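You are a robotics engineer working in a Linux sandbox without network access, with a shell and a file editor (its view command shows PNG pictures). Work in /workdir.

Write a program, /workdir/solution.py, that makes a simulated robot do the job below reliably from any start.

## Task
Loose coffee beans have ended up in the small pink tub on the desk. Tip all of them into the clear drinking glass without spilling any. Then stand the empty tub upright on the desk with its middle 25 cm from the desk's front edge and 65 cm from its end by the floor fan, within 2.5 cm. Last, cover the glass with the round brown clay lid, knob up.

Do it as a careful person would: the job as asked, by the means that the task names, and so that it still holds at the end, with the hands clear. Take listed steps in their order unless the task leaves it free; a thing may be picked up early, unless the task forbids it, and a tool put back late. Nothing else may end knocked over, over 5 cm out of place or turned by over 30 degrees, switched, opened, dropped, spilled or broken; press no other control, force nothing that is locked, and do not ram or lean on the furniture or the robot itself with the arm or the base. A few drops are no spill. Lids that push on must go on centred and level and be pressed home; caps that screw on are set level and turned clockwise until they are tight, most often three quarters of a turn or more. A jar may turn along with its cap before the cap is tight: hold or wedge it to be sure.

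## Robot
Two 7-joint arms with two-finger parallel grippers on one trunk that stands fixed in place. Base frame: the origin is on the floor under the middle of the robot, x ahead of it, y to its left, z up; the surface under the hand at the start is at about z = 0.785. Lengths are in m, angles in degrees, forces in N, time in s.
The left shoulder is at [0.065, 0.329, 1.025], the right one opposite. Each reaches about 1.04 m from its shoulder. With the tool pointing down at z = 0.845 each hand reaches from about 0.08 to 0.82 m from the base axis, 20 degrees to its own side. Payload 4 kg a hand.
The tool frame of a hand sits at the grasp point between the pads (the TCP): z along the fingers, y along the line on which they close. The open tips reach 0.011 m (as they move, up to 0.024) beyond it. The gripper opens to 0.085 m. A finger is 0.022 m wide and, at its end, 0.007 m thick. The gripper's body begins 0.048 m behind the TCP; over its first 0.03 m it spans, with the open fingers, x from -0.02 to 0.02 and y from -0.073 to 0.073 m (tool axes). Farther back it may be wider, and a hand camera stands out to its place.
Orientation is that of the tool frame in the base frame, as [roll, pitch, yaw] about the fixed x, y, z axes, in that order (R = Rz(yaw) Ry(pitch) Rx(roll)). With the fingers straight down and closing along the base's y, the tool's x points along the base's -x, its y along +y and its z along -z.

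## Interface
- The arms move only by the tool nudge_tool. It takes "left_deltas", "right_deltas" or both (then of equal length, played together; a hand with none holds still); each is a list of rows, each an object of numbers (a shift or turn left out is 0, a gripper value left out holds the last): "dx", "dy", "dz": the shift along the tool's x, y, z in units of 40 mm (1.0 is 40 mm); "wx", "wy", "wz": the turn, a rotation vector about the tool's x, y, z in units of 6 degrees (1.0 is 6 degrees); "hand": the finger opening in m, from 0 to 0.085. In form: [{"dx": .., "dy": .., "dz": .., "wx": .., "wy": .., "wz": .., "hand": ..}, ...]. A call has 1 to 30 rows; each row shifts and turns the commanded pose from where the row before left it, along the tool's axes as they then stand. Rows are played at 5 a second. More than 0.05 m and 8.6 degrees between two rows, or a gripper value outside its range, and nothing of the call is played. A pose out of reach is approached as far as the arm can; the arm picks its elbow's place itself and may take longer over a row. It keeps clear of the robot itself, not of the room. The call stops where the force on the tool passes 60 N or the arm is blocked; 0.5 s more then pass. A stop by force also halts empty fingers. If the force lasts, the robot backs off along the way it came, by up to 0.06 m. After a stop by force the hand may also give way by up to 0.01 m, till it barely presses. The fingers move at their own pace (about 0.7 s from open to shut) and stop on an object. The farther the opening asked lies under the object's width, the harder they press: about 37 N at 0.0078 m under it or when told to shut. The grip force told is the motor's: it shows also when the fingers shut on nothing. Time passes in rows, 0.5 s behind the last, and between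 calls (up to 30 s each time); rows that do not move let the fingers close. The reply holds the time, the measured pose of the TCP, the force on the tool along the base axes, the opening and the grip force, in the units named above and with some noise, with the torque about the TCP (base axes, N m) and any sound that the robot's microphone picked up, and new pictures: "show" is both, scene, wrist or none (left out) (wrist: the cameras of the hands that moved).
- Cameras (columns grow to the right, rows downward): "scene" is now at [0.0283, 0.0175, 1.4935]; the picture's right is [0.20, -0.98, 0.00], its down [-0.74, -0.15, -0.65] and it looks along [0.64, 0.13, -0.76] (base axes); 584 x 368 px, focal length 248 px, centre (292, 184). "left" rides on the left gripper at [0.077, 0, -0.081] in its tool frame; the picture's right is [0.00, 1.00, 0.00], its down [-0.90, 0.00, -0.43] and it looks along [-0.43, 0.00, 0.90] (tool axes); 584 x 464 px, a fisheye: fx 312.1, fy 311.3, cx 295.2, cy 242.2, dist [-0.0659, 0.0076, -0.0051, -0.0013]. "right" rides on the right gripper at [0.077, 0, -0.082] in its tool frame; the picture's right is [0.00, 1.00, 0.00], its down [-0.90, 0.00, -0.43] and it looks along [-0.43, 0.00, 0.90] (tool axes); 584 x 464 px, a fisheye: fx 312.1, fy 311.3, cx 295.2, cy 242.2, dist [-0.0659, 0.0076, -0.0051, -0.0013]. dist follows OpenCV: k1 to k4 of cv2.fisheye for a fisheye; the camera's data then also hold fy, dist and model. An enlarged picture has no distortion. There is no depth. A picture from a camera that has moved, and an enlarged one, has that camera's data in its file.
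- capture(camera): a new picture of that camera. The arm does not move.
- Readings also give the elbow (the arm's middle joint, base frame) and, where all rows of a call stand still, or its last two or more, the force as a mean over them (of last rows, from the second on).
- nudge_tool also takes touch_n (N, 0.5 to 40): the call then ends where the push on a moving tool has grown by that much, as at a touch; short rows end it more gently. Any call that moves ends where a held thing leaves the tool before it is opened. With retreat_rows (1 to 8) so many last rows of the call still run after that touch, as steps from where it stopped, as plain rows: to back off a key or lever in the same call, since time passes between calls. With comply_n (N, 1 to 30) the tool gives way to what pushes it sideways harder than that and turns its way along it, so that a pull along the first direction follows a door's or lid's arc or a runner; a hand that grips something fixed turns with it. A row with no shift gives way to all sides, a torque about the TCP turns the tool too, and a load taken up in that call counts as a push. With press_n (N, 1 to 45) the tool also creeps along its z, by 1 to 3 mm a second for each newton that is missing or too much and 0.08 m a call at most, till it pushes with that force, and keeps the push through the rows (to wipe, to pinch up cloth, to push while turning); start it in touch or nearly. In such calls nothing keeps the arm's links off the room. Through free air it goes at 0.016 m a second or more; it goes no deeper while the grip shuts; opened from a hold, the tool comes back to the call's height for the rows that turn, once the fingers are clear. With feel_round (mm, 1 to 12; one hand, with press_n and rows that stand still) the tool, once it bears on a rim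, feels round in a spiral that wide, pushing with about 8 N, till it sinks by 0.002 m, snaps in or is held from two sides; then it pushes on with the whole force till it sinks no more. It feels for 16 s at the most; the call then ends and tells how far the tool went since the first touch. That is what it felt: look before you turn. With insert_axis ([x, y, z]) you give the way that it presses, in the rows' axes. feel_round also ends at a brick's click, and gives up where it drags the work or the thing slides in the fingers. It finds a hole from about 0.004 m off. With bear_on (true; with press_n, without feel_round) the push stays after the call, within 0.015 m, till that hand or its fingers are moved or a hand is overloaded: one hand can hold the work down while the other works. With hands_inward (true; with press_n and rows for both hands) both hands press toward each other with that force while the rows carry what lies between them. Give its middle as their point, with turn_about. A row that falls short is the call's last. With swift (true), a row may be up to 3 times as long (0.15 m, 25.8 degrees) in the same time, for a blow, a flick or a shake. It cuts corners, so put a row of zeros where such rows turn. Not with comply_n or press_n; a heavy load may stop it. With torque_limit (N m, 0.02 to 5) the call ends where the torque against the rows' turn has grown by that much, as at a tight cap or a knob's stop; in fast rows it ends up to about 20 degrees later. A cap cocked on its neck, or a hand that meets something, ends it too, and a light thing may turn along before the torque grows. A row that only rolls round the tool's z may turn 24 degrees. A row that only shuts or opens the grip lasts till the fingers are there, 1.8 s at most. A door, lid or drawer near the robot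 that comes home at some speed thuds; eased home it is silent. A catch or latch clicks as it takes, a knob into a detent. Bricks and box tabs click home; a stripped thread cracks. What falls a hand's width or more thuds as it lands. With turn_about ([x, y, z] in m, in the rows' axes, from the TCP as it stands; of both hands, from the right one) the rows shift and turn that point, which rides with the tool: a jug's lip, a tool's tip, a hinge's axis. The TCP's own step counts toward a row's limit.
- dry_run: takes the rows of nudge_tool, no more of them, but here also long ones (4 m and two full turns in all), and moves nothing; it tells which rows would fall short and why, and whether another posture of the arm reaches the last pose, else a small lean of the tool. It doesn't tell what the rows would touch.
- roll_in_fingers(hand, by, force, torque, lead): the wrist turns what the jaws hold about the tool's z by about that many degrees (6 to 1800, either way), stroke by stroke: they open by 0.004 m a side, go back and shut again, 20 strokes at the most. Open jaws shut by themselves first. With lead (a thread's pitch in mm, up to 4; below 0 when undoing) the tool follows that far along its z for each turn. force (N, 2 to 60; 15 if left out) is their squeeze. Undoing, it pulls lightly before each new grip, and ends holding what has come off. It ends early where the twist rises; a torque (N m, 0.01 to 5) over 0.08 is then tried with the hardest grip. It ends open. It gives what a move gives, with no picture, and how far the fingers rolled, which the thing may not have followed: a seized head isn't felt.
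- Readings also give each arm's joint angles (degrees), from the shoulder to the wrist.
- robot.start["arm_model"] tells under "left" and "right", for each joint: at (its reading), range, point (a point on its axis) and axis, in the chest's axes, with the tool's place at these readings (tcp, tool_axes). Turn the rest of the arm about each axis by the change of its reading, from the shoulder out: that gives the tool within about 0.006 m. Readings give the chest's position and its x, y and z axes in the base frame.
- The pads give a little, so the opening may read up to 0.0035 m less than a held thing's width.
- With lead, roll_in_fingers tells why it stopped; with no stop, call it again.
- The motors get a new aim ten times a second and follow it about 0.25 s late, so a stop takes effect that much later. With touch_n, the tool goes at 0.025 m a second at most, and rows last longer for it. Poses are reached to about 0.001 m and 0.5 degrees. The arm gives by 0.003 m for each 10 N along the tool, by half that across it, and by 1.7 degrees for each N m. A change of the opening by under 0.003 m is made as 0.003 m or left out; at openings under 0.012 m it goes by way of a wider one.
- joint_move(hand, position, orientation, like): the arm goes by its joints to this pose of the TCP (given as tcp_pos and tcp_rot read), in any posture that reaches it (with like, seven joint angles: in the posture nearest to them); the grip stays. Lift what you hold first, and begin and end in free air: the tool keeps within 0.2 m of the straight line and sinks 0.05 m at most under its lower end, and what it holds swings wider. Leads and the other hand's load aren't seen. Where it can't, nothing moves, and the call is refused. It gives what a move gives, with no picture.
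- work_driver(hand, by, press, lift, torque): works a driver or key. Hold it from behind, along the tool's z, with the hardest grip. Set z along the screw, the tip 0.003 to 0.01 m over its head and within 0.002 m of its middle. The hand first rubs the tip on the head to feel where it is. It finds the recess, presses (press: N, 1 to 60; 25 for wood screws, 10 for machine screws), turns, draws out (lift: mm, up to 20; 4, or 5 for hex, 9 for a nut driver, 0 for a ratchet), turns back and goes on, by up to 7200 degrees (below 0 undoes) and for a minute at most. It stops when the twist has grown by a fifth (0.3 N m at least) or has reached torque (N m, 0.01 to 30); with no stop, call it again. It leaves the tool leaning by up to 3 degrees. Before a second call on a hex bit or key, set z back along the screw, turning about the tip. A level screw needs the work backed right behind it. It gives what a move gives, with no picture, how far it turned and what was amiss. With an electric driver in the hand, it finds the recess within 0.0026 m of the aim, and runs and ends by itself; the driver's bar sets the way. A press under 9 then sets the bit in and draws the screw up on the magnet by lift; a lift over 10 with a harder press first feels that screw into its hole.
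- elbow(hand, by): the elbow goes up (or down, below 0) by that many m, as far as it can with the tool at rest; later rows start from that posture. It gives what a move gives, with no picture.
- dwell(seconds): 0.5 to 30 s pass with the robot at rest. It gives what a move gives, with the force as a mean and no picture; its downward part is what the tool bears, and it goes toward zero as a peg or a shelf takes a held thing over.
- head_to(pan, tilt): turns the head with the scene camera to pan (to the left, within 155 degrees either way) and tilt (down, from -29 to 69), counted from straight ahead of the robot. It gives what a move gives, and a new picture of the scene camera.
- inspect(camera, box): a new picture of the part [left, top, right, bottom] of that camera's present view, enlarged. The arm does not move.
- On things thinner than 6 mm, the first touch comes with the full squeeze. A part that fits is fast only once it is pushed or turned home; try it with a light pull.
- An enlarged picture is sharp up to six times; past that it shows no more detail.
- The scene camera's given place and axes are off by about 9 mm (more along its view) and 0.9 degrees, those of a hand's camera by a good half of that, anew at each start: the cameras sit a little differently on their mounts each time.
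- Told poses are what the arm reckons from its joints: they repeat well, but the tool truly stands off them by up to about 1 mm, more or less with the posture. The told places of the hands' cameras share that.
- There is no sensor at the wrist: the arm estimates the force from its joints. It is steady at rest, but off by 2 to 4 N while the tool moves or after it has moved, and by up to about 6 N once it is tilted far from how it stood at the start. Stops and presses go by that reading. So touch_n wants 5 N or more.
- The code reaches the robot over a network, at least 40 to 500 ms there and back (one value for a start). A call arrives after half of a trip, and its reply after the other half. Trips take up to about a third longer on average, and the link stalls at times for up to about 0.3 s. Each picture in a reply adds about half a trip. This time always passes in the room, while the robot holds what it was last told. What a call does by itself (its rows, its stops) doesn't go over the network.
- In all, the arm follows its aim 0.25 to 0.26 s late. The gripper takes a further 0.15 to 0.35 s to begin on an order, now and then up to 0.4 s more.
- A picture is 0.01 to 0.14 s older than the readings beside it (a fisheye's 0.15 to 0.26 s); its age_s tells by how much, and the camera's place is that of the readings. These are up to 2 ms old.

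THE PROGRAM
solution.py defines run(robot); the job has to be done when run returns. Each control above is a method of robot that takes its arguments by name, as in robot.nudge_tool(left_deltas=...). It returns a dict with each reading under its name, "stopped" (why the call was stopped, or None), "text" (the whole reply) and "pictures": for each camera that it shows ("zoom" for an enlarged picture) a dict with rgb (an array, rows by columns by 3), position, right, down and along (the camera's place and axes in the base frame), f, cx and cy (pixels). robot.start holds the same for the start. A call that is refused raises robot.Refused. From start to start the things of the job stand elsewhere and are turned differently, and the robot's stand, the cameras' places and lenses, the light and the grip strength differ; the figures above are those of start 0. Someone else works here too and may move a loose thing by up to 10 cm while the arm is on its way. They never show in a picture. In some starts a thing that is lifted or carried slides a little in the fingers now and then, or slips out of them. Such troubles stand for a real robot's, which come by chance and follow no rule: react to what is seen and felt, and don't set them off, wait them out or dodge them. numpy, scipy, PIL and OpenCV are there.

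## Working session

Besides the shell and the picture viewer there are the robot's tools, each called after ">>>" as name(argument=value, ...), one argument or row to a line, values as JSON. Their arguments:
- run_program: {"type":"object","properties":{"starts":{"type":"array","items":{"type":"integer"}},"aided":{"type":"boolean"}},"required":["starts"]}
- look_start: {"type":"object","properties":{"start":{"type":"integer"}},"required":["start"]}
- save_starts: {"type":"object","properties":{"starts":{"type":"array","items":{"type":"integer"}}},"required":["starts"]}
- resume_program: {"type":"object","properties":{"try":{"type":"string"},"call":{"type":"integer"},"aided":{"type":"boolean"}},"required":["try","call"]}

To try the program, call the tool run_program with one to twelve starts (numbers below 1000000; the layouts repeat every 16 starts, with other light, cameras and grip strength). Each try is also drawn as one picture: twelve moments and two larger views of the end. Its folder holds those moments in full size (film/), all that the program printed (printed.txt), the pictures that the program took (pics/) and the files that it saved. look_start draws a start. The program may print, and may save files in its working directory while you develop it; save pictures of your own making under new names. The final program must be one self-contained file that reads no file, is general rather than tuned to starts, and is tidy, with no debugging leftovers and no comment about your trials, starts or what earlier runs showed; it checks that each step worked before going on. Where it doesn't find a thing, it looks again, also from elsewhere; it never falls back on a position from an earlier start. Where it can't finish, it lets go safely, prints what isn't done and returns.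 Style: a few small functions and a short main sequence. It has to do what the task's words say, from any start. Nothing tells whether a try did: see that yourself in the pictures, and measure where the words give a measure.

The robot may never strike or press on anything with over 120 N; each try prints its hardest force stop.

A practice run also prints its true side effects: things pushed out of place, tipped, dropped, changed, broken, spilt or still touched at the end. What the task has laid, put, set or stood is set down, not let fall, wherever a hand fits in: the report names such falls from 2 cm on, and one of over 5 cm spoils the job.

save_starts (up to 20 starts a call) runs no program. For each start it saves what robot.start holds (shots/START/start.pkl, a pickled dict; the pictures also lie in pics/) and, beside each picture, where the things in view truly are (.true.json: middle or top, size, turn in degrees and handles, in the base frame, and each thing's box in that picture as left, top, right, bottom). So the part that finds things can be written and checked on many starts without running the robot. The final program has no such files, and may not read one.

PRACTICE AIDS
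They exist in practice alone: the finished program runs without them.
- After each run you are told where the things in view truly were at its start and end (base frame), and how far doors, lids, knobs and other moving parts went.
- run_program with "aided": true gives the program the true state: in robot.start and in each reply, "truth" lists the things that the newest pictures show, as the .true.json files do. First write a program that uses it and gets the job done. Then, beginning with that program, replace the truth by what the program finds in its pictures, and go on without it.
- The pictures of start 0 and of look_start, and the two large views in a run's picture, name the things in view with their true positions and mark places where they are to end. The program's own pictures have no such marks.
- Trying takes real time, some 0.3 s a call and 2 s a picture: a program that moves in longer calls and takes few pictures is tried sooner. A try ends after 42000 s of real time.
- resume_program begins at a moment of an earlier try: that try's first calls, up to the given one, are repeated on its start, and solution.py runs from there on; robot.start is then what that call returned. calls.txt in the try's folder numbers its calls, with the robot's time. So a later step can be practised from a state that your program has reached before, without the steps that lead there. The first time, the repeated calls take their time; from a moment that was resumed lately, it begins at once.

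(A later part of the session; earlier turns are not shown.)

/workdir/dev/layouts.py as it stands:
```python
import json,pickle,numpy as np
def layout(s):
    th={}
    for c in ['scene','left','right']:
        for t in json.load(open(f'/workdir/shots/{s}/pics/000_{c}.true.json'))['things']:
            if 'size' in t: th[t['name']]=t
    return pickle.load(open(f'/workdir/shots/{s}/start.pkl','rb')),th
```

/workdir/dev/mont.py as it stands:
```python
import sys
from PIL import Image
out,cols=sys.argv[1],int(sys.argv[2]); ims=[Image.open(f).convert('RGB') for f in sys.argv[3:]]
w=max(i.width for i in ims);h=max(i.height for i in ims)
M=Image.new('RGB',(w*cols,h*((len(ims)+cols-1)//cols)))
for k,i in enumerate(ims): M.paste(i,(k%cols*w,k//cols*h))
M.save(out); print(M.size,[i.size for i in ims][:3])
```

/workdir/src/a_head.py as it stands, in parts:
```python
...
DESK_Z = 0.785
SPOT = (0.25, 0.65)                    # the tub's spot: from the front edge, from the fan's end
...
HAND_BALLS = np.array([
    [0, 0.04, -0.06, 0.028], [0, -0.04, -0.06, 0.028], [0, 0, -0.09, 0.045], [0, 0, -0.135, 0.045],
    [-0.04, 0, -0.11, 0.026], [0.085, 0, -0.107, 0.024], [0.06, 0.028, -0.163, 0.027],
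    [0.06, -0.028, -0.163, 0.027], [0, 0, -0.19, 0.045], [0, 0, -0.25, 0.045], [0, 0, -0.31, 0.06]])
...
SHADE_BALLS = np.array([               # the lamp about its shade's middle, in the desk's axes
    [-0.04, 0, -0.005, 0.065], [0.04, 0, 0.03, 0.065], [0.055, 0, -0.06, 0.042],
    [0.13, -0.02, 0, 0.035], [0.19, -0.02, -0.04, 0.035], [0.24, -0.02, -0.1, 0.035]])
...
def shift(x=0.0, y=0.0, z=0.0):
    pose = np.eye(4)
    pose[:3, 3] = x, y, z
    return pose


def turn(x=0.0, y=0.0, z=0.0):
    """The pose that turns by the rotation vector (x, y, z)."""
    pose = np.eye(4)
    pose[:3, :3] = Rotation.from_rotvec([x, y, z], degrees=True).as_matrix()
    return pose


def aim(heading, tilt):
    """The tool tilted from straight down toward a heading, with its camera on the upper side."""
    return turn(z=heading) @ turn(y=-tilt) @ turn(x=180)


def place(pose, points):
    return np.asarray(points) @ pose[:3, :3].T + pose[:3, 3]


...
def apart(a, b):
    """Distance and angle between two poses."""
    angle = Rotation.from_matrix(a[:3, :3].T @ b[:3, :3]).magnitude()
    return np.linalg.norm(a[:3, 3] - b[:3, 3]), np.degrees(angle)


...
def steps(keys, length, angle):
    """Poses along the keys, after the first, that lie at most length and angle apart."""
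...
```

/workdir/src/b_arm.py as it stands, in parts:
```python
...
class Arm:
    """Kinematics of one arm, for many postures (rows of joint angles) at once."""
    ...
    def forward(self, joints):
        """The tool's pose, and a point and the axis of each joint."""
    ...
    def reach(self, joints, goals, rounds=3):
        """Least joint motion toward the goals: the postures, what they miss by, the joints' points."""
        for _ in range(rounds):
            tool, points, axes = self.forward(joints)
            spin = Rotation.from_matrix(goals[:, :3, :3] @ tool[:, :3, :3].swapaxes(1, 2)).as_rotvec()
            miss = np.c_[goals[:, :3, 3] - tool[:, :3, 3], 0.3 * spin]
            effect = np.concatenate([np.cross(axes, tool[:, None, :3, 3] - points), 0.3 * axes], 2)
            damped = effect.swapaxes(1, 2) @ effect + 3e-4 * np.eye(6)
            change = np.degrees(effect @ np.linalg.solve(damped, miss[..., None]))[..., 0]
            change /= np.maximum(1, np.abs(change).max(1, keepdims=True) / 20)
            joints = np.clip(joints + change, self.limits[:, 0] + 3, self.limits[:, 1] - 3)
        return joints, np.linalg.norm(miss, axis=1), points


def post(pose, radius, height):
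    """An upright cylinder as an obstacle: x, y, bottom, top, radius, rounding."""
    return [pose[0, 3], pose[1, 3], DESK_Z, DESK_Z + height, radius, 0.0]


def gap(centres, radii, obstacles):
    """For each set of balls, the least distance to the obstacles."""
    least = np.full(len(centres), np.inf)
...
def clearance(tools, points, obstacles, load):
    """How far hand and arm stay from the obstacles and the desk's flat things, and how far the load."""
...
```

```bash
cd /workdir; cat > src/c_view.py <<'E'
# ---------------------------------------------------------------- pictures

class View:
    """A picture with its camera's model; mount corrects the told place of the camera."""

    def __init__(self, picture, mount=np.eye(4)):
        self.rgb = picture["rgb"].astype(np.float32)
        self.told = shift(*picture["position"])
        axes = np.c_[picture["right"], picture["down"], picture["along"]]
        self.told[:3, :3] = Rotation.from_matrix(axes).as_matrix()
        self.pose = self.told @ mount
        self.focal = np.array([picture["f"], picture.get("fy", picture["f"])])
        self.centre = np.array([picture["cx"], picture["cy"]]) - 0.5
        self.dist = picture.get("dist")

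    def project(self, points):
        """Pixel coordinates of points; nan for those outside the lens's field."""
        local = (points - self.pose[:3, 3]) @ self.pose[:3, :3]
        off = np.maximum(np.hypot(local[..., 0], local[..., 1]), 1e-9)
        angle = np.arctan2(off, local[..., 2])
        if self.dist is None:
            radius = np.tan(angle)
        else:
            radius = angle * np.polyval([*self.dist[::-1], 1], angle ** 2)
        radius = np.where(angle < np.radians(60), radius, np.nan)
        return local[..., :2] * (radius / off)[..., None] * self.focal + self.centre

    def sample(self, image, pixels):
        """The values of an image of this view at an array of pixels; nan outside it."""
        pixels = np.nan_to_num(pixels, nan=-9).astype(np.float32)
        return cv2.remap(image, pixels, None, cv2.INTER_LINEAR, borderValue=(np.nan,) * 4)


E
cat > src/e_hand.py <<'E'
# ---------------------------------------------------------------- the hand

class Hand:
    """One arm with its gripper and camera."""

    def __init__(self, robot, name):
        self.robot, self.name = robot, name
        self.arm = Arm(robot.start, name)
        self.mount = np.eye(4)
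        self.read(robot.start)

    def read(self, reply):
        self.pose = shift(*reply[self.name + "_tcp_pos"])
        self.pose[:3, :3] = Rotation.from_euler("xyz", reply[self.name + "_tcp_rot"], degrees=True).as_matrix()
        self.joints = np.array(reply[self.name + "_joint angles"])
        self.opening = reply[self.name + "_gripper_width"]
        return reply["stopped"]

    def play(self, rows, **options):
        return self.read(self.robot.nudge_tool(**{self.name + "_deltas": rows}, **options))

    def move(self, keys, length=0.025, angle=6.0, **options):
        """Go straight from key pose to key pose. Tells why it was stopped, or None."""
        poses = np.concatenate([self.pose[None], steps([self.pose, *keys], length, angle)])
        deltas = np.linalg.inv(poses[:-1]) @ poses[1:]
        spins = Rotation.from_matrix(deltas[:, :3, :3]).as_rotvec(degrees=True)
        rows = [dict(zip(("dx", "dy", "dz", "wx", "wy", "wz"), row))
                for row in np.c_[deltas[:, :3, 3] / 0.04, spins / 6].tolist()]
        for first in range(0, len(rows), 30):
            stopped = self.play(rows[first:first + 30], **options)
            if stopped:
                return stopped
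        return None

    def grip(self, opening):
        self.play([{"hand": opening}] * 2)

    def swing_to(self, pose, like):
        """Go by the joints, through free air, to the posture nearest to like."""
        joints = self.arm.reach(np.array([like], float), pose[None], rounds=60)[0][0]
        angles = Rotation.from_matrix(pose[:3, :3]).as_euler("xyz", degrees=True)
        return self.read(self.robot.joint_move(hand=self.name, position=pose[:3, 3].tolist(),
                                               orientation=angles.tolist(), like=joints.tolist()))

    def look(self):
        reply = self.robot.capture(camera=self.name)
        self.read(reply)
        return View(reply["pictures"][self.name], self.mount)


E
cat > dev/spy.py <<'E'

# ---- development harness
import pickle as _pk, traceback as _tb
class Spy:
    def __init__(s,robot):
        s._r=robot; s.start=robot.start; s.Refused=robot.Refused; s.log=[('start',{},robot.start)]; s.truth={}
        s.note(robot.start)
    def note(s,r):
        for t in r.get('truth',[]) or []: s.truth[t['name']]=t
        s.last=r
    def __getattr__(s,n):
        f=getattr(s._r,n)
        def g(**k):
            r=f(**k); s.log.append((n,k,r)); s.note(r)
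            if r.get('stopped'): print('call',len(s.log)-1,n,'STOP',r['stopped'])
            return r
        return g
_run=run
def run(robot):
    global SPY
    SPY=Spy(robot)
    try: _run(SPY)
    finally: _pk.dump(SPY.log,open('log.pkl','wb'))
E
cat > dev/survey.py <<'E'
def run(robot):
    D=robot.truth['near desk']; desk=shift(*D['centre'][:2],DESK_Z)@turn(z=D['yaw'])@shift(-.3525,-.635)
    spot=desk@shift(*SPOT)
    hands=sorted([Hand(robot,n) for n in ('left','right')],key=lambda h:np.linalg.norm(h.arm.shoulder-spot[:3,3]))
    hand,idle=hands
    sg=np.sign(idle.arm.shoulder[1])
    print(idle.swing_to(shift(.25,sg*.55,1.2)@aim(180,0),idle.joints))
    print(hand.swing_to(desk@shift(.03,.85,.33)@aim(-25,35),[0,45,0,60,0,45,0]),hand.joints); hand.look()
    for T in [desk@shift(.08,.68,.45)@aim(0,72),desk@shift(.06,.40,.33)@aim(15,30)]:
        print(hand.move([T],.04,7),hand.joints,apart(hand.pose,T)); hand.look()
    robot.capture(camera='scene')
E
cat src/a_head.py src/b_arm.py src/c_view.py src/e_hand.py dev/survey.py dev/spy.py > solution.py
```

```text
(no output)
```

>>> run_program(
  starts=[0,1,5],
  aided=true,
)

```text
start 0: the program crashed; ended at 20 s after 3 calls; force stops 0; side effects: none; picture: runs/006_start0/film.png
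truly, at the start (base frame, m): clip tub middle [0.857, 0.339, 0.812], turned 0.0 degrees; drinking glass middle [0.681, 0.377, 0.845], turned -8.0 degrees; near desk middle [0.802, 0.175, 0.392], turned 0.0 degrees; teapot lid middle [0.548, 0.182, 0.8], turned -110.0 degrees
truly, at the end (base frame, m): clip tub middle [0.857, 0.339, 0.812], turned 0.0 degrees; drinking glass middle [0.681, 0.377, 0.845], turned -8.0 degrees; near desk middle [0.802, 0.175, 0.392], turned 0.0 degrees; teapot lid middle [0.548, 0.182, 0.8], turned -110.0 degrees; study lamp shade middle [0.84, 0.248, 1.136], turned to -70.0 degrees (shut -70.0, open 10.0); school atlas middle [0.615, 0.65, 0.792], turned 62.0 degrees
truly, parts that move: study lamp shade turns from -70 (shut) to 10 (open) degrees: -70 at the start, -70 to -70 on the way, -70 at the end
None
None [-32.4  -1.7  -4.5 105.9 -32.9  57.6  66.4]
Traceback (most recent call last):
  File "solution.py", line 347, in run
    try: _run(SPY)
         ~~~~^^^^^
  File "solution.py", line 322, in run
    print(hand.swing_to(desk@shift(.03,.85,.33)@aim(-25,35),[0,45,0,60,0,45,0]),hand.joints); hand.look()
                                                                                              ~~~~~~~~~^^
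  File "solution.py", line 311, in look
    self.read(reply)
    ~~~~~~~~~^^^^^^^
  File "solution.py", line 277, in read
    self.pose = shift(*reply[self.name + "_tcp_pos"])
                       ~~~~~^^^^^^^^^^^^^^^^^^^^^^^^
KeyError: 'left_tcp_pos'

start 1: the program crashed; ended at 17 s after 3 calls; force stops 0; side effects: none; picture: runs/006_start1/film.png
truly, at the start (base frame, m): clip tub middle [0.605, -0.501, 0.812], turned -45.0 degrees; drinking glass middle [0.519, -0.291, 0.845], turned -177.0 degrees; near desk middle [0.62, -0.514, 0.392], turned -45.0 degrees; teapot lid middle [0.281, -0.549, 0.8], turned -2.0 degrees; study lamp shade middle [0.698, -0.489, 1.136], turned to -70.0 degrees (shut -70.0, open 10.0); ballpoint pen middle [0.421, -0.689, 0.79], turned 20.0 degrees
truly, at the end (base frame, m): clip tub middle [0.605, -0.501, 0.812], turned -45.0 degrees; drinking glass middle [0.519, -0.291, 0.845], turned -177.0 degrees; near desk middle [0.62, -0.514, 0.392], turned -45.0 degrees; teapot lid middle [0.281, -0.549, 0.8], turned -2.0 degrees; study lamp shade middle [0.698, -0.489, 1.136], turned to -70.0 degrees (shut -70.0, open 10.0); school atlas middle [0.824, -0.046, 0.792], turned 17.0 degrees
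truly, parts that move: study lamp shade turns from -70 (shut) to 10 (open) degrees: -70 at the start, -70 to -70 on the way, -70 at the end
None
None [ 58.   38.   39.6  55.5  11.9  96.2 -93.1]
Traceback (most recent call last):
  File "solution.py", line 347, in run
    try: _run(SPY)
         ~~~~^^^^^
  File "solution.py", line 322, in run
    print(hand.swing_to(desk@shift(.03,.85,.33)@aim(-25,35),[0,45,0,60,0,45,0]),hand.joints); hand.look()
                                                                                              ~~~~~~~~~^^
  File "solution.py", line 311, in look
    self.read(reply)
    ~~~~~~~~~^^^^^^^
  File "solution.py", line 277, in read
    self.pose = shift(*reply[self.name + "_tcp_pos"])
                       ~~~~~^^^^^^^^^^^^^^^^^^^^^^^^
KeyError: 'right_tcp_pos'

start 5: the program crashed; ended at 23 s after 3 calls; force stops 0; side effects: none; picture: runs/006_start5/film.png
truly, at the start (base frame, m): clip tub middle [0.388, 0.824, 0.812], turned 45.0 degrees; drinking glass middle [0.193, 0.661, 0.845], turned -163.0 degrees; near desk middle [0.515, 0.62, 0.392], turned 45.0 degrees; teapot lid middle [0.446, 0.293, 0.8], turned 118.0 degrees; study lamp shade middle [0.489, 0.698, 1.136], turned to -70.0 degrees (shut -70.0, open 10.0)
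truly, at the end (base frame, m): clip tub middle [0.388, 0.824, 0.812], turned 45.0 degrees; drinking glass middle [0.193, 0.661, 0.845], turned -163.0 degrees; near desk middle [0.515, 0.62, 0.392], turned 45.0 degrees; teapot lid middle [0.446, 0.293, 0.8], turned 118.0 degrees; study lamp shade middle [0.489, 0.698, 1.136], turned to -70.0 degrees (shut -70.0, open 10.0); school atlas middle [0.046, 0.824, 0.792], turned 107.0 degrees
truly, parts that move: study lamp shade turns from -70 (shut) to 10 (open) degrees: -70 at the start, -70 to -70 on the way, -70 at the end
None
None [-21.2 -44.4  39.8 119.3   5.7  68.7  38.1]
Traceback (most recent call last):
  File "solution.py", line 347, in run
    try: _run(SPY)
         ~~~~^^^^^
  File "solution.py", line 322, in run
    print(hand.swing_to(desk@shift(.03,.85,.33)@aim(-25,35),[0,45,0,60,0,45,0]),hand.joints); hand.look()
                                                                                              ~~~~~~~~~^^
  File "solution.py", line 311, in look
    self.read(reply)
    ~~~~~~~~~^^^^^^^
  File "solution.py", line 277, in read
    self.pose = shift(*reply[self.name + "_tcp_pos"])
                       ~~~~~^^^^^^^^^^^^^^^^^^^^^^^^
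KeyError: 'left_tcp_pos'
```

```bash
cd /workdir; python3 dev/mont.py pics/a.png 4 $(ls runs/00[678]*/pics/*.png | grep -v 000_); python3 -c "
from PIL import Image
i=Image.open('pics/a.png');i.resize((i.width*2//3,i.height*2//3),Image.LANCZOS).save('pics/a.png')"
```

```text
(2336, 464) [(584, 464), (584, 464), (584, 464)]
```

View /workdir/pics/a.png

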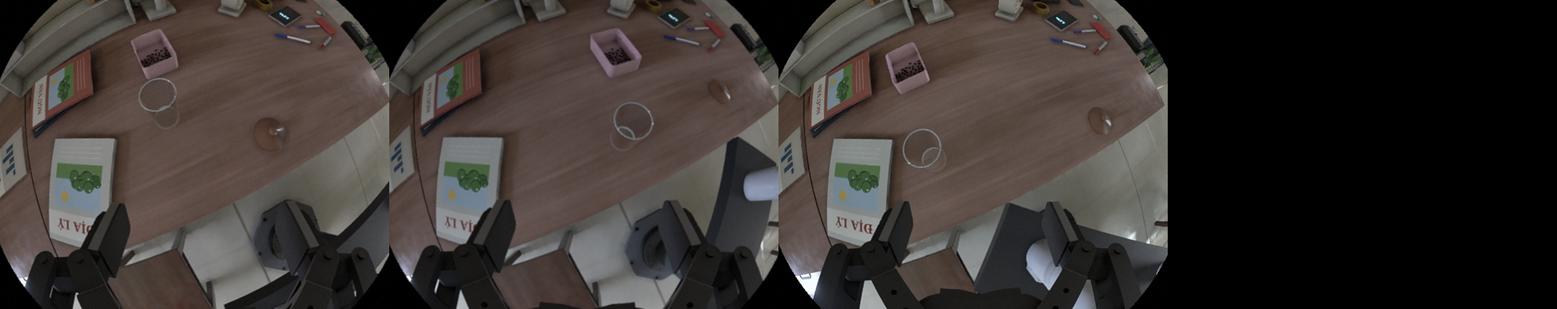

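```bash
cd /workdir; python3 - <<'E'
s=open('src/e_hand.py').read()
s=s.replace('''        reply = self.robot.capture(camera=self.name)
''','''        reply = self.robot.nudge_tool(**{self.name + "_deltas": [{"dx": 0.0}]}, show="wrist")
''')
open('src/e_hand.py','w').write(s)
E
cat src/a_head.py src/b_arm.py src/c_view.py src/e_hand.py dev/survey.py dev/spy.py > solution.py
```

```text
(no output)
```

>>> run_program(
  starts=[0,1,5],
  aided=true,
)

```text
start 0: the program ran to its end; ended at 30 s after 8 calls; force stops 0; side effects: none; picture: runs/007_start0/film.png
truly, at the start (base frame, m): clip tub middle [0.857, 0.339, 0.812], turned 0.0 degrees; drinking glass middle [0.681, 0.377, 0.845], turned -8.0 degrees; near desk middle [0.802, 0.175, 0.392], turned 0.0 degrees; teapot lid middle [0.548, 0.182, 0.8], turned -110.0 degrees
truly, at the end (base frame, m): clip tub middle [0.857, 0.339, 0.812], turned 0.0 degrees; drinking glass middle [0.681, 0.377, 0.845], turned -8.0 degrees; near desk middle [0.802, 0.175, 0.392], turned 0.0 degrees; teapot lid middle [0.548, 0.182, 0.8], turned -110.0 degrees; ballpoint pen middle [0.785, -0.09, 0.79], turned 65.0 degrees; ballpoint pen middle [0.75, -0.23, 0.79], turned 110.0 degrees
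truly, parts that move: study lamp shade turns from -70 (shut) to 10 (open) degrees: -70 at the start, -70 to -70 on the way, -70 at the end
None
None [-32.4  -1.7  -4.5 105.9 -32.9  57.6  66.4]
None [-44.6 -24.  -49.  120.5 -45.6   5.2  27.6] (np.float64(0.0006403124237432447), np.float64(0.3346753327208934))
None [ -96.4  -45.5 -102.1   59.6  -26.9   79.5  -38.4] (np.float64(0.0011401754250990124), np.float64(0.360638876282089))

start 1: the program ran to its end; ended at 26 s after 8 calls; force stops 0; side effects: none; picture: runs/007_start1/film.png
truly, at the start (base frame, m): clip tub middle [0.605, -0.501, 0.812], turned -45.0 degrees; drinking glass middle [0.519, -0.291, 0.845], turned -177.0 degrees; near desk middle [0.62, -0.514, 0.392], turned -45.0 degrees; teapot lid middle [0.281, -0.549, 0.8], turned -2.0 degrees; study lamp shade middle [0.698, -0.489, 1.136], turned to -70.0 degrees (shut -70.0, open 10.0); ballpoint pen middle [0.421, -0.689, 0.79], turned 20.0 degrees
truly, at the end (base frame, m): clip tub middle [0.605, -0.501, 0.812], turned -45.0 degrees; drinking glass middle [0.519, -0.291, 0.845], turned -177.0 degrees; near desk middle [0.62, -0.514, 0.392], turned -45.0 degrees; teapot lid middle [0.281, -0.549, 0.8], turned -2.0 degrees; ballpoint pen middle [0.421, -0.689, 0.79], turned 20.0 degrees; ballpoint pen middle [0.297, -0.764, 0.79], turned 65.0 degrees
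truly, parts that move: study lamp shade turns from -70 (shut) to 10 (open) degrees: -70 at the start, -70 to -70 on the way, -70 at the end
None
None [ 58.1  38.   39.6  55.7  12.1  96.1 -93.6]
None [  94.5    2.1   44.5  109.4   69.8   87.3 -111. ] (np.float64(0.000773312403950276), np.float64(0.4636877927448505))
None [ 66.6 -52.5  16.3 122.7  44.2 101.3 -74.1] (np.float64(0.0009931392377939873), np.float64(0.565684850555913))

start 5: the program ran to its end; ended at 31 s after 8 calls; force stops 0; side effects: none; picture: runs/007_start5/film.png
truly, at the start (base frame, m): clip tub middle [0.388, 0.824, 0.812], turned 45.0 degrees; drinking glass middle [0.193, 0.661, 0.845], turned -163.0 degrees; near desk middle [0.515, 0.62, 0.392], turned 45.0 degrees; teapot lid middle [0.446, 0.293, 0.8], turned 118.0 degrees; study lamp shade middle [0.489, 0.698, 1.136], turned to -70.0 degrees (shut -70.0, open 10.0)
truly, at the end (base frame, m): clip tub middle [0.388, 0.824, 0.812], turned 45.0 degrees; drinking glass middle [0.193, 0.661, 0.845], turned -163.0 degrees; near desk middle [0.515, 0.62, 0.392], turned 45.0 degrees; teapot lid middle [0.446, 0.293, 0.8], turned 118.0 degrees; ballpoint pen middle [0.69, 0.421, 0.79], turned 110.0 degrees; ballpoint pen middle [0.764, 0.297, 0.79], turned 155.0 degrees
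truly, parts that move: study lamp shade turns from -70 (shut) to 10 (open) degrees: -70 at the start, -70 to -70 on the way, -70 at the end
None
None [-21.2 -44.4  39.8 119.3   5.7  68.7  38.1]
None [-51.7 -55.1 -16.7 131.   -1.9  31.4 -12.2] (np.float64(0.0007857933042254738), np.float64(0.357154230268156))
None [-98.  -35.6 -88.8  85.9 -11.   76.1 -55.6] (np.float64(0.0008034325435229372), np.float64(0.40000000000000385))
```

```bash
cd /workdir; python3 dev/mont.py pics/a.png 4 $(ls runs/007*/pics/*.png | grep -v 000_); python3 -c "
from PIL import Image
i=Image.open('pics/a.png');i.resize((i.width*2//3,i.height*2//3),Image.LANCZOS).save('pics/a.png')"
```

```text
(2336, 1392) [(584, 464), (584, 464), (584, 464)]
```

View /workdir/pics/a.png

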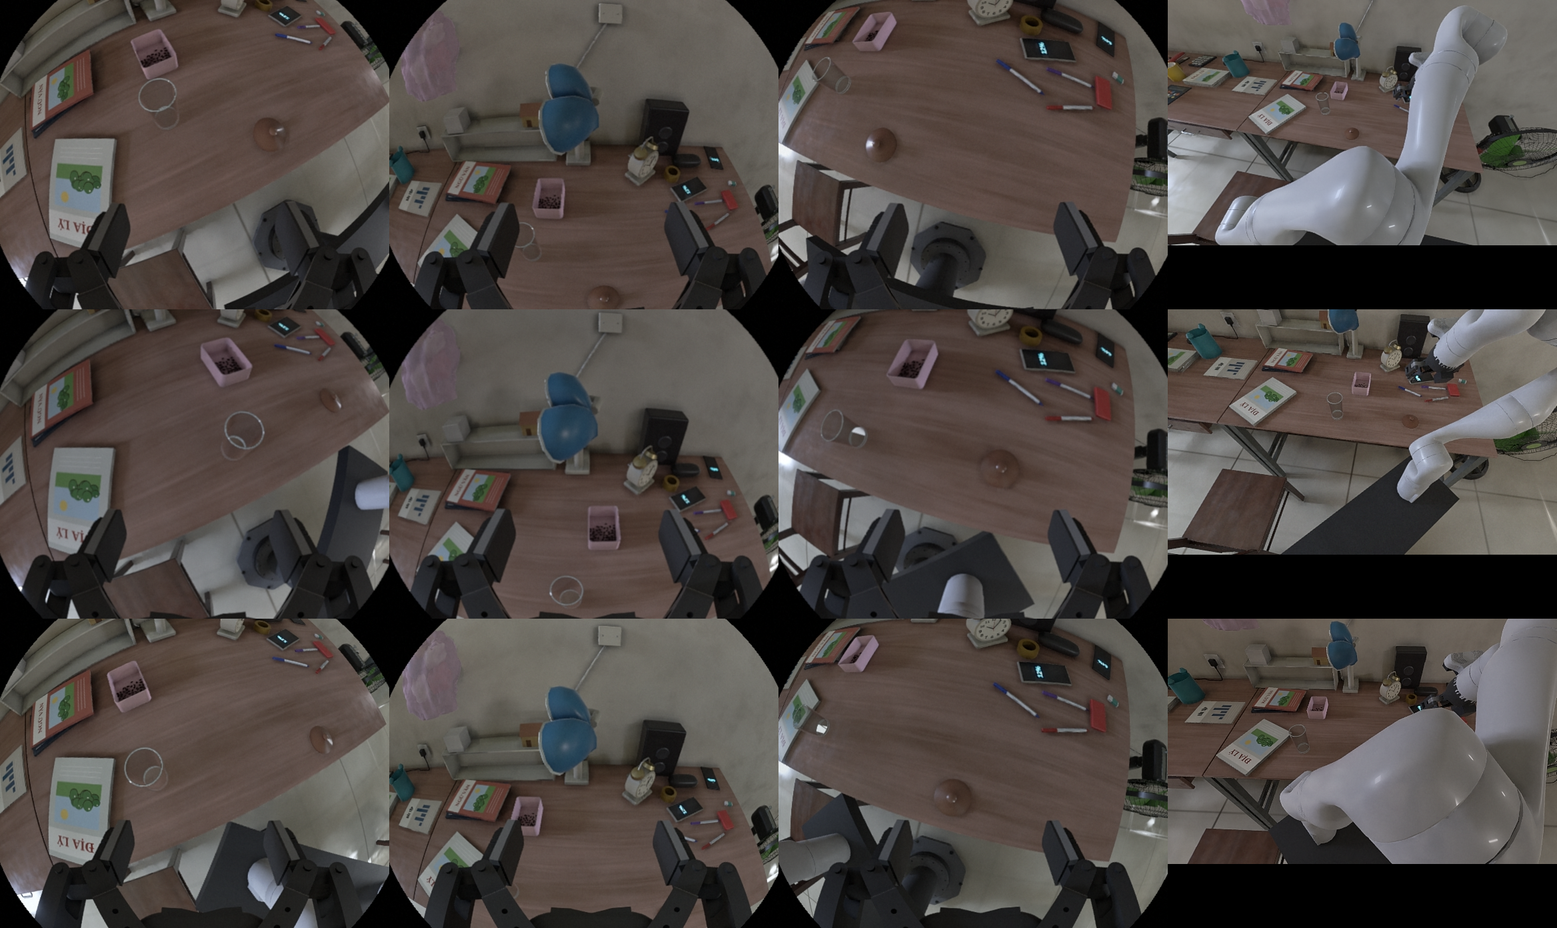

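```bash
cd /workdir; cat > src/c2_cal.py <<'E'
def ground(frame, xs, ys, z=0.0):
    """A grid of points at height z in a frame, for a picture from straight above."""
    return place(frame, np.stack(np.broadcast_arrays(xs[:, None], ys[None, :], z), -1))


def blur(image, sigma):
    """A Gaussian blur that passes over nan."""
    known = np.isfinite(image)
    total = cv2.GaussianBlur(np.where(known, image, 0).astype(np.float32), (0, 0), sigma)
    return total / np.maximum(cv2.GaussianBlur(known.astype(np.float32), (0, 0), sigma), 1e-3)


def matched_rays(views, desk):
    """Marks on the desk that two views share: the views' numbers and both rays in camera axes."""
    grid = ground(desk, np.arange(0, 0.7, 0.0015), np.arange(0, 1.5, 0.0015), 0.008)
    flats, masks = [], []
    for view in views:
        grey = np.log(view.sample(view.rgb.mean(2), view.project(grid)) + 10)
        flats.append(np.nan_to_num(128 + 150 * (grey - blur(grey, 10)), nan=128).clip(0, 255).astype(np.uint8))
        masks.append(cv2.erode(np.isfinite(grey).astype(np.uint8), np.ones((15, 15), np.uint8)))
    numbers, rays = [], []
    for i in range(len(views)):
        for j in range(i):
            here = cv2.goodFeaturesToTrack(flats[i], 150, 0.03, 8, mask=masks[i] & masks[j], blockSize=7)
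            if here is None:
                continue
            there = cv2.calcOpticalFlowPyrLK(flats[i], flats[j], here, None, winSize=(17, 17), maxLevel=3)[0]
            back = cv2.calcOpticalFlowPyrLK(flats[j], flats[i], there, None, winSize=(17, 17), maxLevel=3)[0]
            for a, b, c in zip(here[:, 0], there[:, 0], back[:, 0]):
                patches = [cv2.getRectSubPix(flats[k], (17, 17), tuple(p.tolist())) for k, p in ((i, a), (j, b))]
                if np.linalg.norm(a - c) < 0.5 and cv2.matchTemplate(*patches, cv2.TM_CCOEFF_NORMED)[0, 0] > 0.8:
                    spots = place(desk, [[*(0.0015 * p[::-1]), 0.008] for p in (a, b)])
                    numbers.append((i, j))
                    rays.append([place(np.linalg.inv(views[k].pose), s) for k, s in zip((i, j), spots)])
    return np.array(numbers), np.array(rays)


def calibrate(views, desk):
    """The correction to a hand camera's told place with which the rays to shared marks meet."""
    numbers, rays = matched_rays(views, desk)
    if len(numbers) < 30:
        return None
    told = np.array([view.told for view in views])[numbers]

    def mount(x):
        return shift(*(0.004 * x[:3])) @ turn(*(0.5 * x[3:]))

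    def misses(x):
        cameras = told @ mount(x)
        ways = (cameras[..., :3, :3] @ rays[..., None])[..., 0]
        base = cameras[:, 1, :3, 3] - cameras[:, 0, :3, 3]
        normal = np.cross(base, ways[:, 0] + ways[:, 1])
        normal /= np.linalg.norm(normal, axis=1, keepdims=True)
        return np.r_[((ways[:, 0] - ways[:, 1]) * normal).sum(1) / 0.0005, 0.5 * x]

    x = np.zeros(6)
    for scale in (8, 3, 1):
        x = least_squares(misses, x, loss="cauchy", f_scale=scale).x
    calibrate.info = x, misses(x)[:-6], numbers, least_squares(misses, x, loss="cauchy").jac
    return mount(x) if np.sum(np.abs(misses(x)) < 2) > 30 else None


E
python3 - <<'E'
s=open('/workdir/src/c_view.py').read()
s=s.replace('''        self.dist = picture.get("dist")
''','''        self.dist = picture.get("dist")
        if self.dist is not None:
            rows, columns = np.indices(self.rgb.shape[:2])
            self.rgb[np.hypot(columns - self.centre[0], rows - self.centre[1]) > 0.93 * self.focal[0]] = np.nan
''')
open('/workdir/src/c_view.py','w').write(s)
E
cat > dev/lib.py <<'E'
import sys,pickle,glob,os,time
sys.path.insert(0,'/workdir/dev')
from layouts import layout
for n in sorted(glob.glob('/workdir/src/*.py')):
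    if 'main' not in n: exec(compile(open(n).read(),n,'exec'))
def load_run(d):
    log=pickle.load(open(f'{d}/log.pkl','rb')); s=int(d.split('start')[-1])
    st,th=layout(s%16)
    D=th['near desk']; desk=shift(*D['centre'][:2],DESK_Z)@turn(z=D['yaw'])@shift(-.3525,-.635)
    name='right' if s%16==1 else 'left'
    pics=[r['pictures'][name] for n,k,r in log if name in r.get('pictures',{})]
    return log,th,desk,name,pics
def save(name,ims,cols=None,scale=1):
    ims=[np.nan_to_num(i).clip(0,255).astype(np.uint8) for i in ims]; ims=[np.dstack([i]*3) if i.ndim==2 else i for i in ims]
    cols=cols or len(ims); h=max(i.shape[0] for i in ims); w=max(i.shape[1] for i in ims)
    M=np.zeros((h*((len(ims)+cols-1)//cols),w*cols,3),np.uint8)
    for k,i in enumerate(ims): M[k//cols*h:k//cols*h+i.shape[0],k%cols*w:k%cols*w+i.shape[1]]=i
    if scale!=1: M=cv2.resize(M,None,fx=scale,fy=scale,interpolation=cv2.INTER_AREA if scale<1 else cv2.INTER_CUBIC)
    cv2.imwrite('/workdir/pics/'+name,M[...,::-1])
E
cat > /tmp/t.py <<'E'
exec(open('/workdir/dev/lib.py').read())
ims=[]
for d in sorted(glob.glob('/workdir/runs/007*')):
    log,th,desk,name,pics=load_run(d)
    views=[View(p) for p in pics]
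    t=time.time();m=calibrate(views,desk); x,r,num,J=calibrate.info
    print(d,time.time()-t,(x*[4,4,4,.5,.5,.5]).round(2),'sd',(np.sqrt(np.diag(np.linalg.inv(J.T@J)))*[4,4,4,.5,.5,.5]).round(2),len(r),np.median(np.abs(r)).round(2),(np.abs(r)<2).sum(),dict(zip(*[a.tolist() for a in np.unique(num[:,0]*10+num[:,1],return_counts=True)])))
    grid=ground(desk,np.arange(.7,-.05,-.0015),np.arange(1.5,-.05,-.0015),0.)
    if d[-1]=='0':
      for p in pics:
        v=View(p,m); ims.append(v.sample(v.rgb,v.project(grid))*1.4)
save('a.png',ims,2,.75)
E
python3 /tmp/t.py
```

```text
/workdir/runs/007_start0 0.46312594413757324 [-0.68  0.75  8.37 -0.05 -0.65  0.35] sd [0.19 0.36 0.16 0.03 0.01 0.01] 176 0.61 151 {10: 44, 20: 21, 21: 58, 30: 6, 31: 20, 32: 27}
/workdir/runs/007_start1 0.4344935417175293 [ 0.62  2.92  4.7   0.17 -0.37 -0.08] sd [0.26 0.34 0.14 0.03 0.02 0.02] 257 0.93 201 {10: 46, 20: 46, 21: 52, 30: 57, 31: 18, 32: 38}
/workdir/runs/007_start5 0.4472160339355469 [-1.74 -2.64 -8.62 -0.11  0.15 -0.42] sd [0.29 0.35 0.15 0.03 0.02 0.01] 233 0.79 192 {10: 30, 20: 47, 21: 55, 30: 41, 31: 24, 32: 36}
```

View /workdir/pics/a.png

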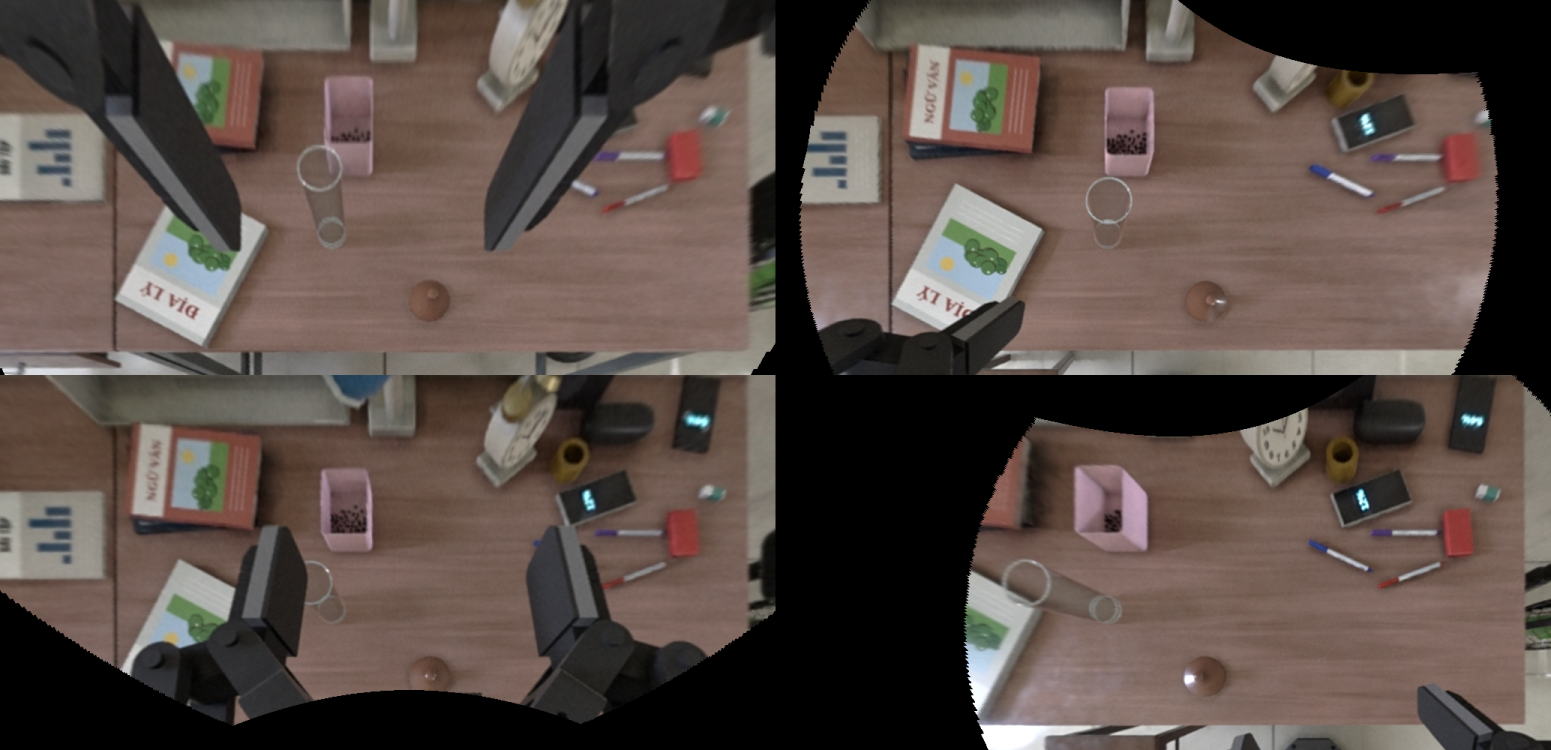

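```bash
cd /workdir; python3 - <<'E'
s=open('src/b_arm.py').read()
s=s.replace('''        return joints, np.linalg.norm(miss, axis=1), points
''','''        return joints, np.linalg.norm(miss, axis=1), points

    def posture(self, pose):
        """Joint angles for a pose, with the elbow up and the wrist unwound."""
        joints = np.array([[0, 30, 0, 80, 0, 50, 0.0]])
        for _ in range(30):
            joints[:, 2] *= 0.5
            joints = self.reach(joints, pose[None])[0]
        return joints[0]
''')
open('src/b_arm.py','w').write(s)
s=open('src/e_hand.py').read()
s=s.replace('''    def swing_to(self, pose, like):
        """Go by the joints, through free air, to the posture nearest to like."""
        joints = self.arm.reach(np.array([like], float), pose[None], rounds=60)[0][0]
''','''    def swing_to(self, pose, like=None):
        """Go by the joints, through free air, to a pose."""
        joints = self.arm.posture(pose) if like is None else like
''')
open('src/e_hand.py','w').write(s)
E
cat > dev/survey.py <<'E'
def survey_poses(desk,arm):
    middle=(SPOT[1]+place(np.linalg.inv(desk),arm.shoulder)[1])/2
    high=[shift(.08,y,.45)@aim(np.degrees(np.arctan2(SPOT[1]-y,.4)),70) for y in (middle-.2,middle+.2)]
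    return [desk@T for T in [shift(.06,.42,.33)@aim(15,30),*high,shift(.04,.8,.33)@aim(-15,35)]]
def run(robot):
    D=robot.truth['near desk']; desk=shift(*D['centre'][:2],DESK_Z)@turn(z=D['yaw'])@shift(-.3525,-.635)
    spot=desk@shift(*SPOT)
    hands=sorted([Hand(robot,n) for n in ('left','right')],key=lambda h:np.linalg.norm(h.arm.shoulder-spot[:3,3]))
    hand,idle=hands
    sg=np.sign(idle.arm.shoulder[1])
    idle.swing_to(shift(.25,sg*.55,1.2)@aim(180,0),idle.joints)
    for T in survey_poses(desk,hand.arm):
        hand.swing_to(T); hand.look()
E
cat src/a_head.py src/b_arm.py src/c_view.py src/e_hand.py dev/survey.py dev/spy.py > solution.py
cat > /tmp/t.py <<'E'
exec(open('/workdir/dev/lib.py').read()); exec(open('/workdir/dev/survey.py').read())
for s in range(16):
    st,th=layout(s); D=th['near desk']; desk=shift(*D['centre'][:2],DESK_Z)@turn(z=D['yaw'])@shift(-.3525,-.635)
    name='right' if s==1 else 'left'; arm=Arm(st,name); q=np.array(st[name+'_joint angles'])
    lamp=[[*p[:2],p[2],p[2],0,r] for p,r in zip(place(desk@shift(.375,.725,.35),SHADE_BALLS[:,:3]),SHADE_BALLS[:,3])]
    o=''
    for T in survey_poses(desk,arm):
        q1=arm.posture(T); Q=np.linspace(q,q1,30); tools,pts,_=arm.forward(Q); q=q1
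        o+=f'{q1.round().astype(int).tolist() if s in (0,1,3,5) else ""} e{apart(tools[-1],T)[0]*1000:.0f} lamp{clearance(tools,pts,lamp,None)[0].min():.2f} head{clearance(tools,pts,[[0,0,0,1.6,0,0]],None)[0].min():.2f}| '
    print(s,o)
E
python3 /tmp/t.py
```

```text
0 [54, 27, 0, 65, 29, 77, -73] e0 lamp0.27 head0.17| [62, 15, 0, 92, 73, 75, -103] e0 lamp0.25 head0.15| [-52, 10, 0, 98, -72, 80, 106] e0 lamp0.17 head0.15| [-13, -6, 0, 109, -21, 46, 38] e0 lamp0.21 head0.27| 
1 [-21, -34, 6, 122, 6, 61, -5] e0 lamp0.16 head0.23| [41, -82, 10, 116, 46, 79, -16] e0 lamp0.19 head0.19| [50, 12, 0, 96, 67, 96, -111] e0 lamp0.18 head0.19| [40, 23, 0, 74, 34, 89, -102] e0 lamp0.18 head0.20| 
2  e0 lamp0.19 head0.18|  e0 lamp0.23 head0.15|  e0 lamp0.16 head0.15|  e0 lamp0.21 head0.27| 
3 [53, 39, 0, 45, 28, 84, -68] e0 lamp0.20 head0.19| [57, 18, 0, 87, 74, 68, -99] e0 lamp0.23 head0.18| [-45, 14, 0, 93, -73, 76, 104] e0 lamp0.17 head0.18| [-1, 0, 0, 104, -14, 43, 24] e0 lamp0.21 head0.28| 
4  e0 lamp0.26 head0.13|  e0 lamp0.23 head0.15|  e0 lamp0.16 head0.15|  e0 lamp0.21 head0.27| 
5 [32, 10, 0, 90, 30, 82, -97] e0 lamp0.18 head0.26| [48, 7, 0, 102, 63, 104, -116] e0 lamp0.26 head0.21| [43, -87, 4, 108, 53, 95, -15] e0 lamp0.18 head0.18| [-10, -48, 23, 124, 18, 66, -1] e0 lamp0.18 head0.18| 
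6  e0 lamp0.26 head0.18|  e0 lamp0.23 head0.15|  e0 lamp0.16 head0.15|  e0 lamp0.21 head0.27| 
7  e0 lamp0.20 head0.18|  e0 lamp0.23 head0.15|  e0 lamp0.16 head0.15|  e0 lamp0.21 head0.27| 
8  e0 lamp0.19 head0.18|  e0 lamp0.23 head0.15|  e0 lamp0.16 head0.15|  e0 lamp0.21 head0.27| 
9  e0 lamp0.22 head0.19|  e0 lamp0.25 head0.15|  e0 lamp0.17 head0.15|  e0 lamp0.21 head0.27| 
10  e0 lamp0.16 head0.19|  e0 lamp0.24 head0.15|  e0 lamp0.17 head0.15|  e0 lamp0.21 head0.27| 
11  e0 lamp0.26 head0.17|  e0 lamp0.23 head0.15|  e0 lamp0.16 head0.15|  e0 lamp0.21 head0.27| 
12  e0 lamp0.20 head0.21|  e0 lamp0.24 head0.18|  e0 lamp0.17 head0.18|  e0 lamp0.21 head0.28| 
13  e0 lamp0.24 head0.19|  e0 lamp0.25 head0.15|  e0 lamp0.17 head0.15|  e0 lamp0.21 head0.27| 
14  e0 lamp0.26 head0.19|  e0 lamp0.23 head0.18|  e0 lamp0.17 head0.18|  e0 lamp0.21 head0.28| 
15  e0 lamp0.14 head0.19|  e0 lamp0.24 head0.15|  e0 lamp0.17 head0.15|  e0 lamp0.21 head0.27| 
```

```bash
cd /workdir; python3 - <<'E'
s=open('src/b_arm.py').read()
s=s.replace('''        joints = np.array([[0, 30, 0, 80, 0, 50, 0.0]])
''','''        x, y, _ = place(pose, HAND_BALLS[-1, :3]) - self.shoulder
        joints = np.array([[np.degrees(np.arctan2(y, x)) * self.axes[0, 2], 10, 0, 90, 0, 50, 0]])
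''')
open('src/b_arm.py','w').write(s)
E
python3 /tmp/t.py | sed -n '1,2p;6p'; cat src/a_head.py src/b_arm.py src/c_view.py src/e_hand.py dev/survey.py dev/spy.py > solution.py
```

```text
0 [54, 27, 0, 65, 29, 77, -73] e0 lamp0.27 head0.17| [62, 15, 0, 92, 73, 75, -103] e0 lamp0.25 head0.15| [-52, 10, 0, 98, -72, 80, 106] e0 lamp0.17 head0.15| [-13, -6, 0, 109, -21, 46, 38] e0 lamp0.21 head0.27| 
1 [-38, -33, 0, 122, -5, 61, 10] e0 lamp0.16 head0.17| [-128, -6, 0, 115, -58, 112, 121] e0 lamp0.26 head0.11| [50, 12, 0, 96, 67, 96, -111] e0 lamp0.15 head0.20| [40, 23, 0, 74, 34, 89, -102] e0 lamp0.18 head0.20| 
5 [32, 10, 0, 90, 30, 82, -97] e0 lamp0.18 head0.26| [48, 7, 0, 102, 63, 104, -116] e0 lamp0.26 head0.21| [-134, 1, 0, 108, -59, 110, 121] e0 lamp0.12 head0.21| [-109, -30, 1, 124, -35, 81, 84] e0 lamp0.19 head0.12| 
```

```bash
cd /workdir; python3 - <<'E'
s=open('dev/survey.py').read()
s='''def survey_poses(desk,arm):
    y=SPOT[1]-0.1*np.sign(arm.shoulder[1])
    return [desk@T for T in [shift(.09,.42,.33)@aim(15,30),shift(.08,y,.45)@aim(np.degrees(np.arctan2(SPOT[1]-y,.4)),70),shift(.09,.8,.33)@aim(-15,30)]]
'''+s[s.index('def run'):]
open('dev/survey.py','w').write(s)
E
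python3 /tmp/t.py | sed -n '1,2p;4p;6p'; cat src/a_head.py src/b_arm.py src/c_view.py src/e_hand.py dev/survey.py dev/spy.py > solution.py
```

```text
0 [51, 30, 0, 61, 28, 77, -69] e0 lamp0.27 head0.18| [59, 9, 0, 100, 75, 68, -103] e0 lamp0.23 head0.17| [-9, 3, 0, 98, -15, 52, 30] e0 lamp0.16 head0.17| 
1 [-40, -28, 0, 121, -6, 58, 12] e0 lamp0.16 head0.17| [48, 21, 0, 84, 66, 101, -110] e0 lamp0.13 head0.17| [31, 24, 0, 71, 30, 87, -93] e0 lamp0.16 head0.21| 
3 [50, 43, 0, 38, 27, 86, -64] e0 lamp0.18 head0.20| [56, 18, 0, 88, 74, 67, -99] e0 lamp0.22 head0.18| [0, 10, 0, 91, -10, 51, 19] e0 lamp0.16 head0.18| 
5 [28, 11, 0, 89, 30, 80, -93] e0 lamp0.18 head0.27| [51, -3, 0, 112, 64, 101, -115] e0 lamp0.23 head0.20| [-83, -24, 0, 119, -26, 68, 59] e0 lamp0.14 head0.11| 
```

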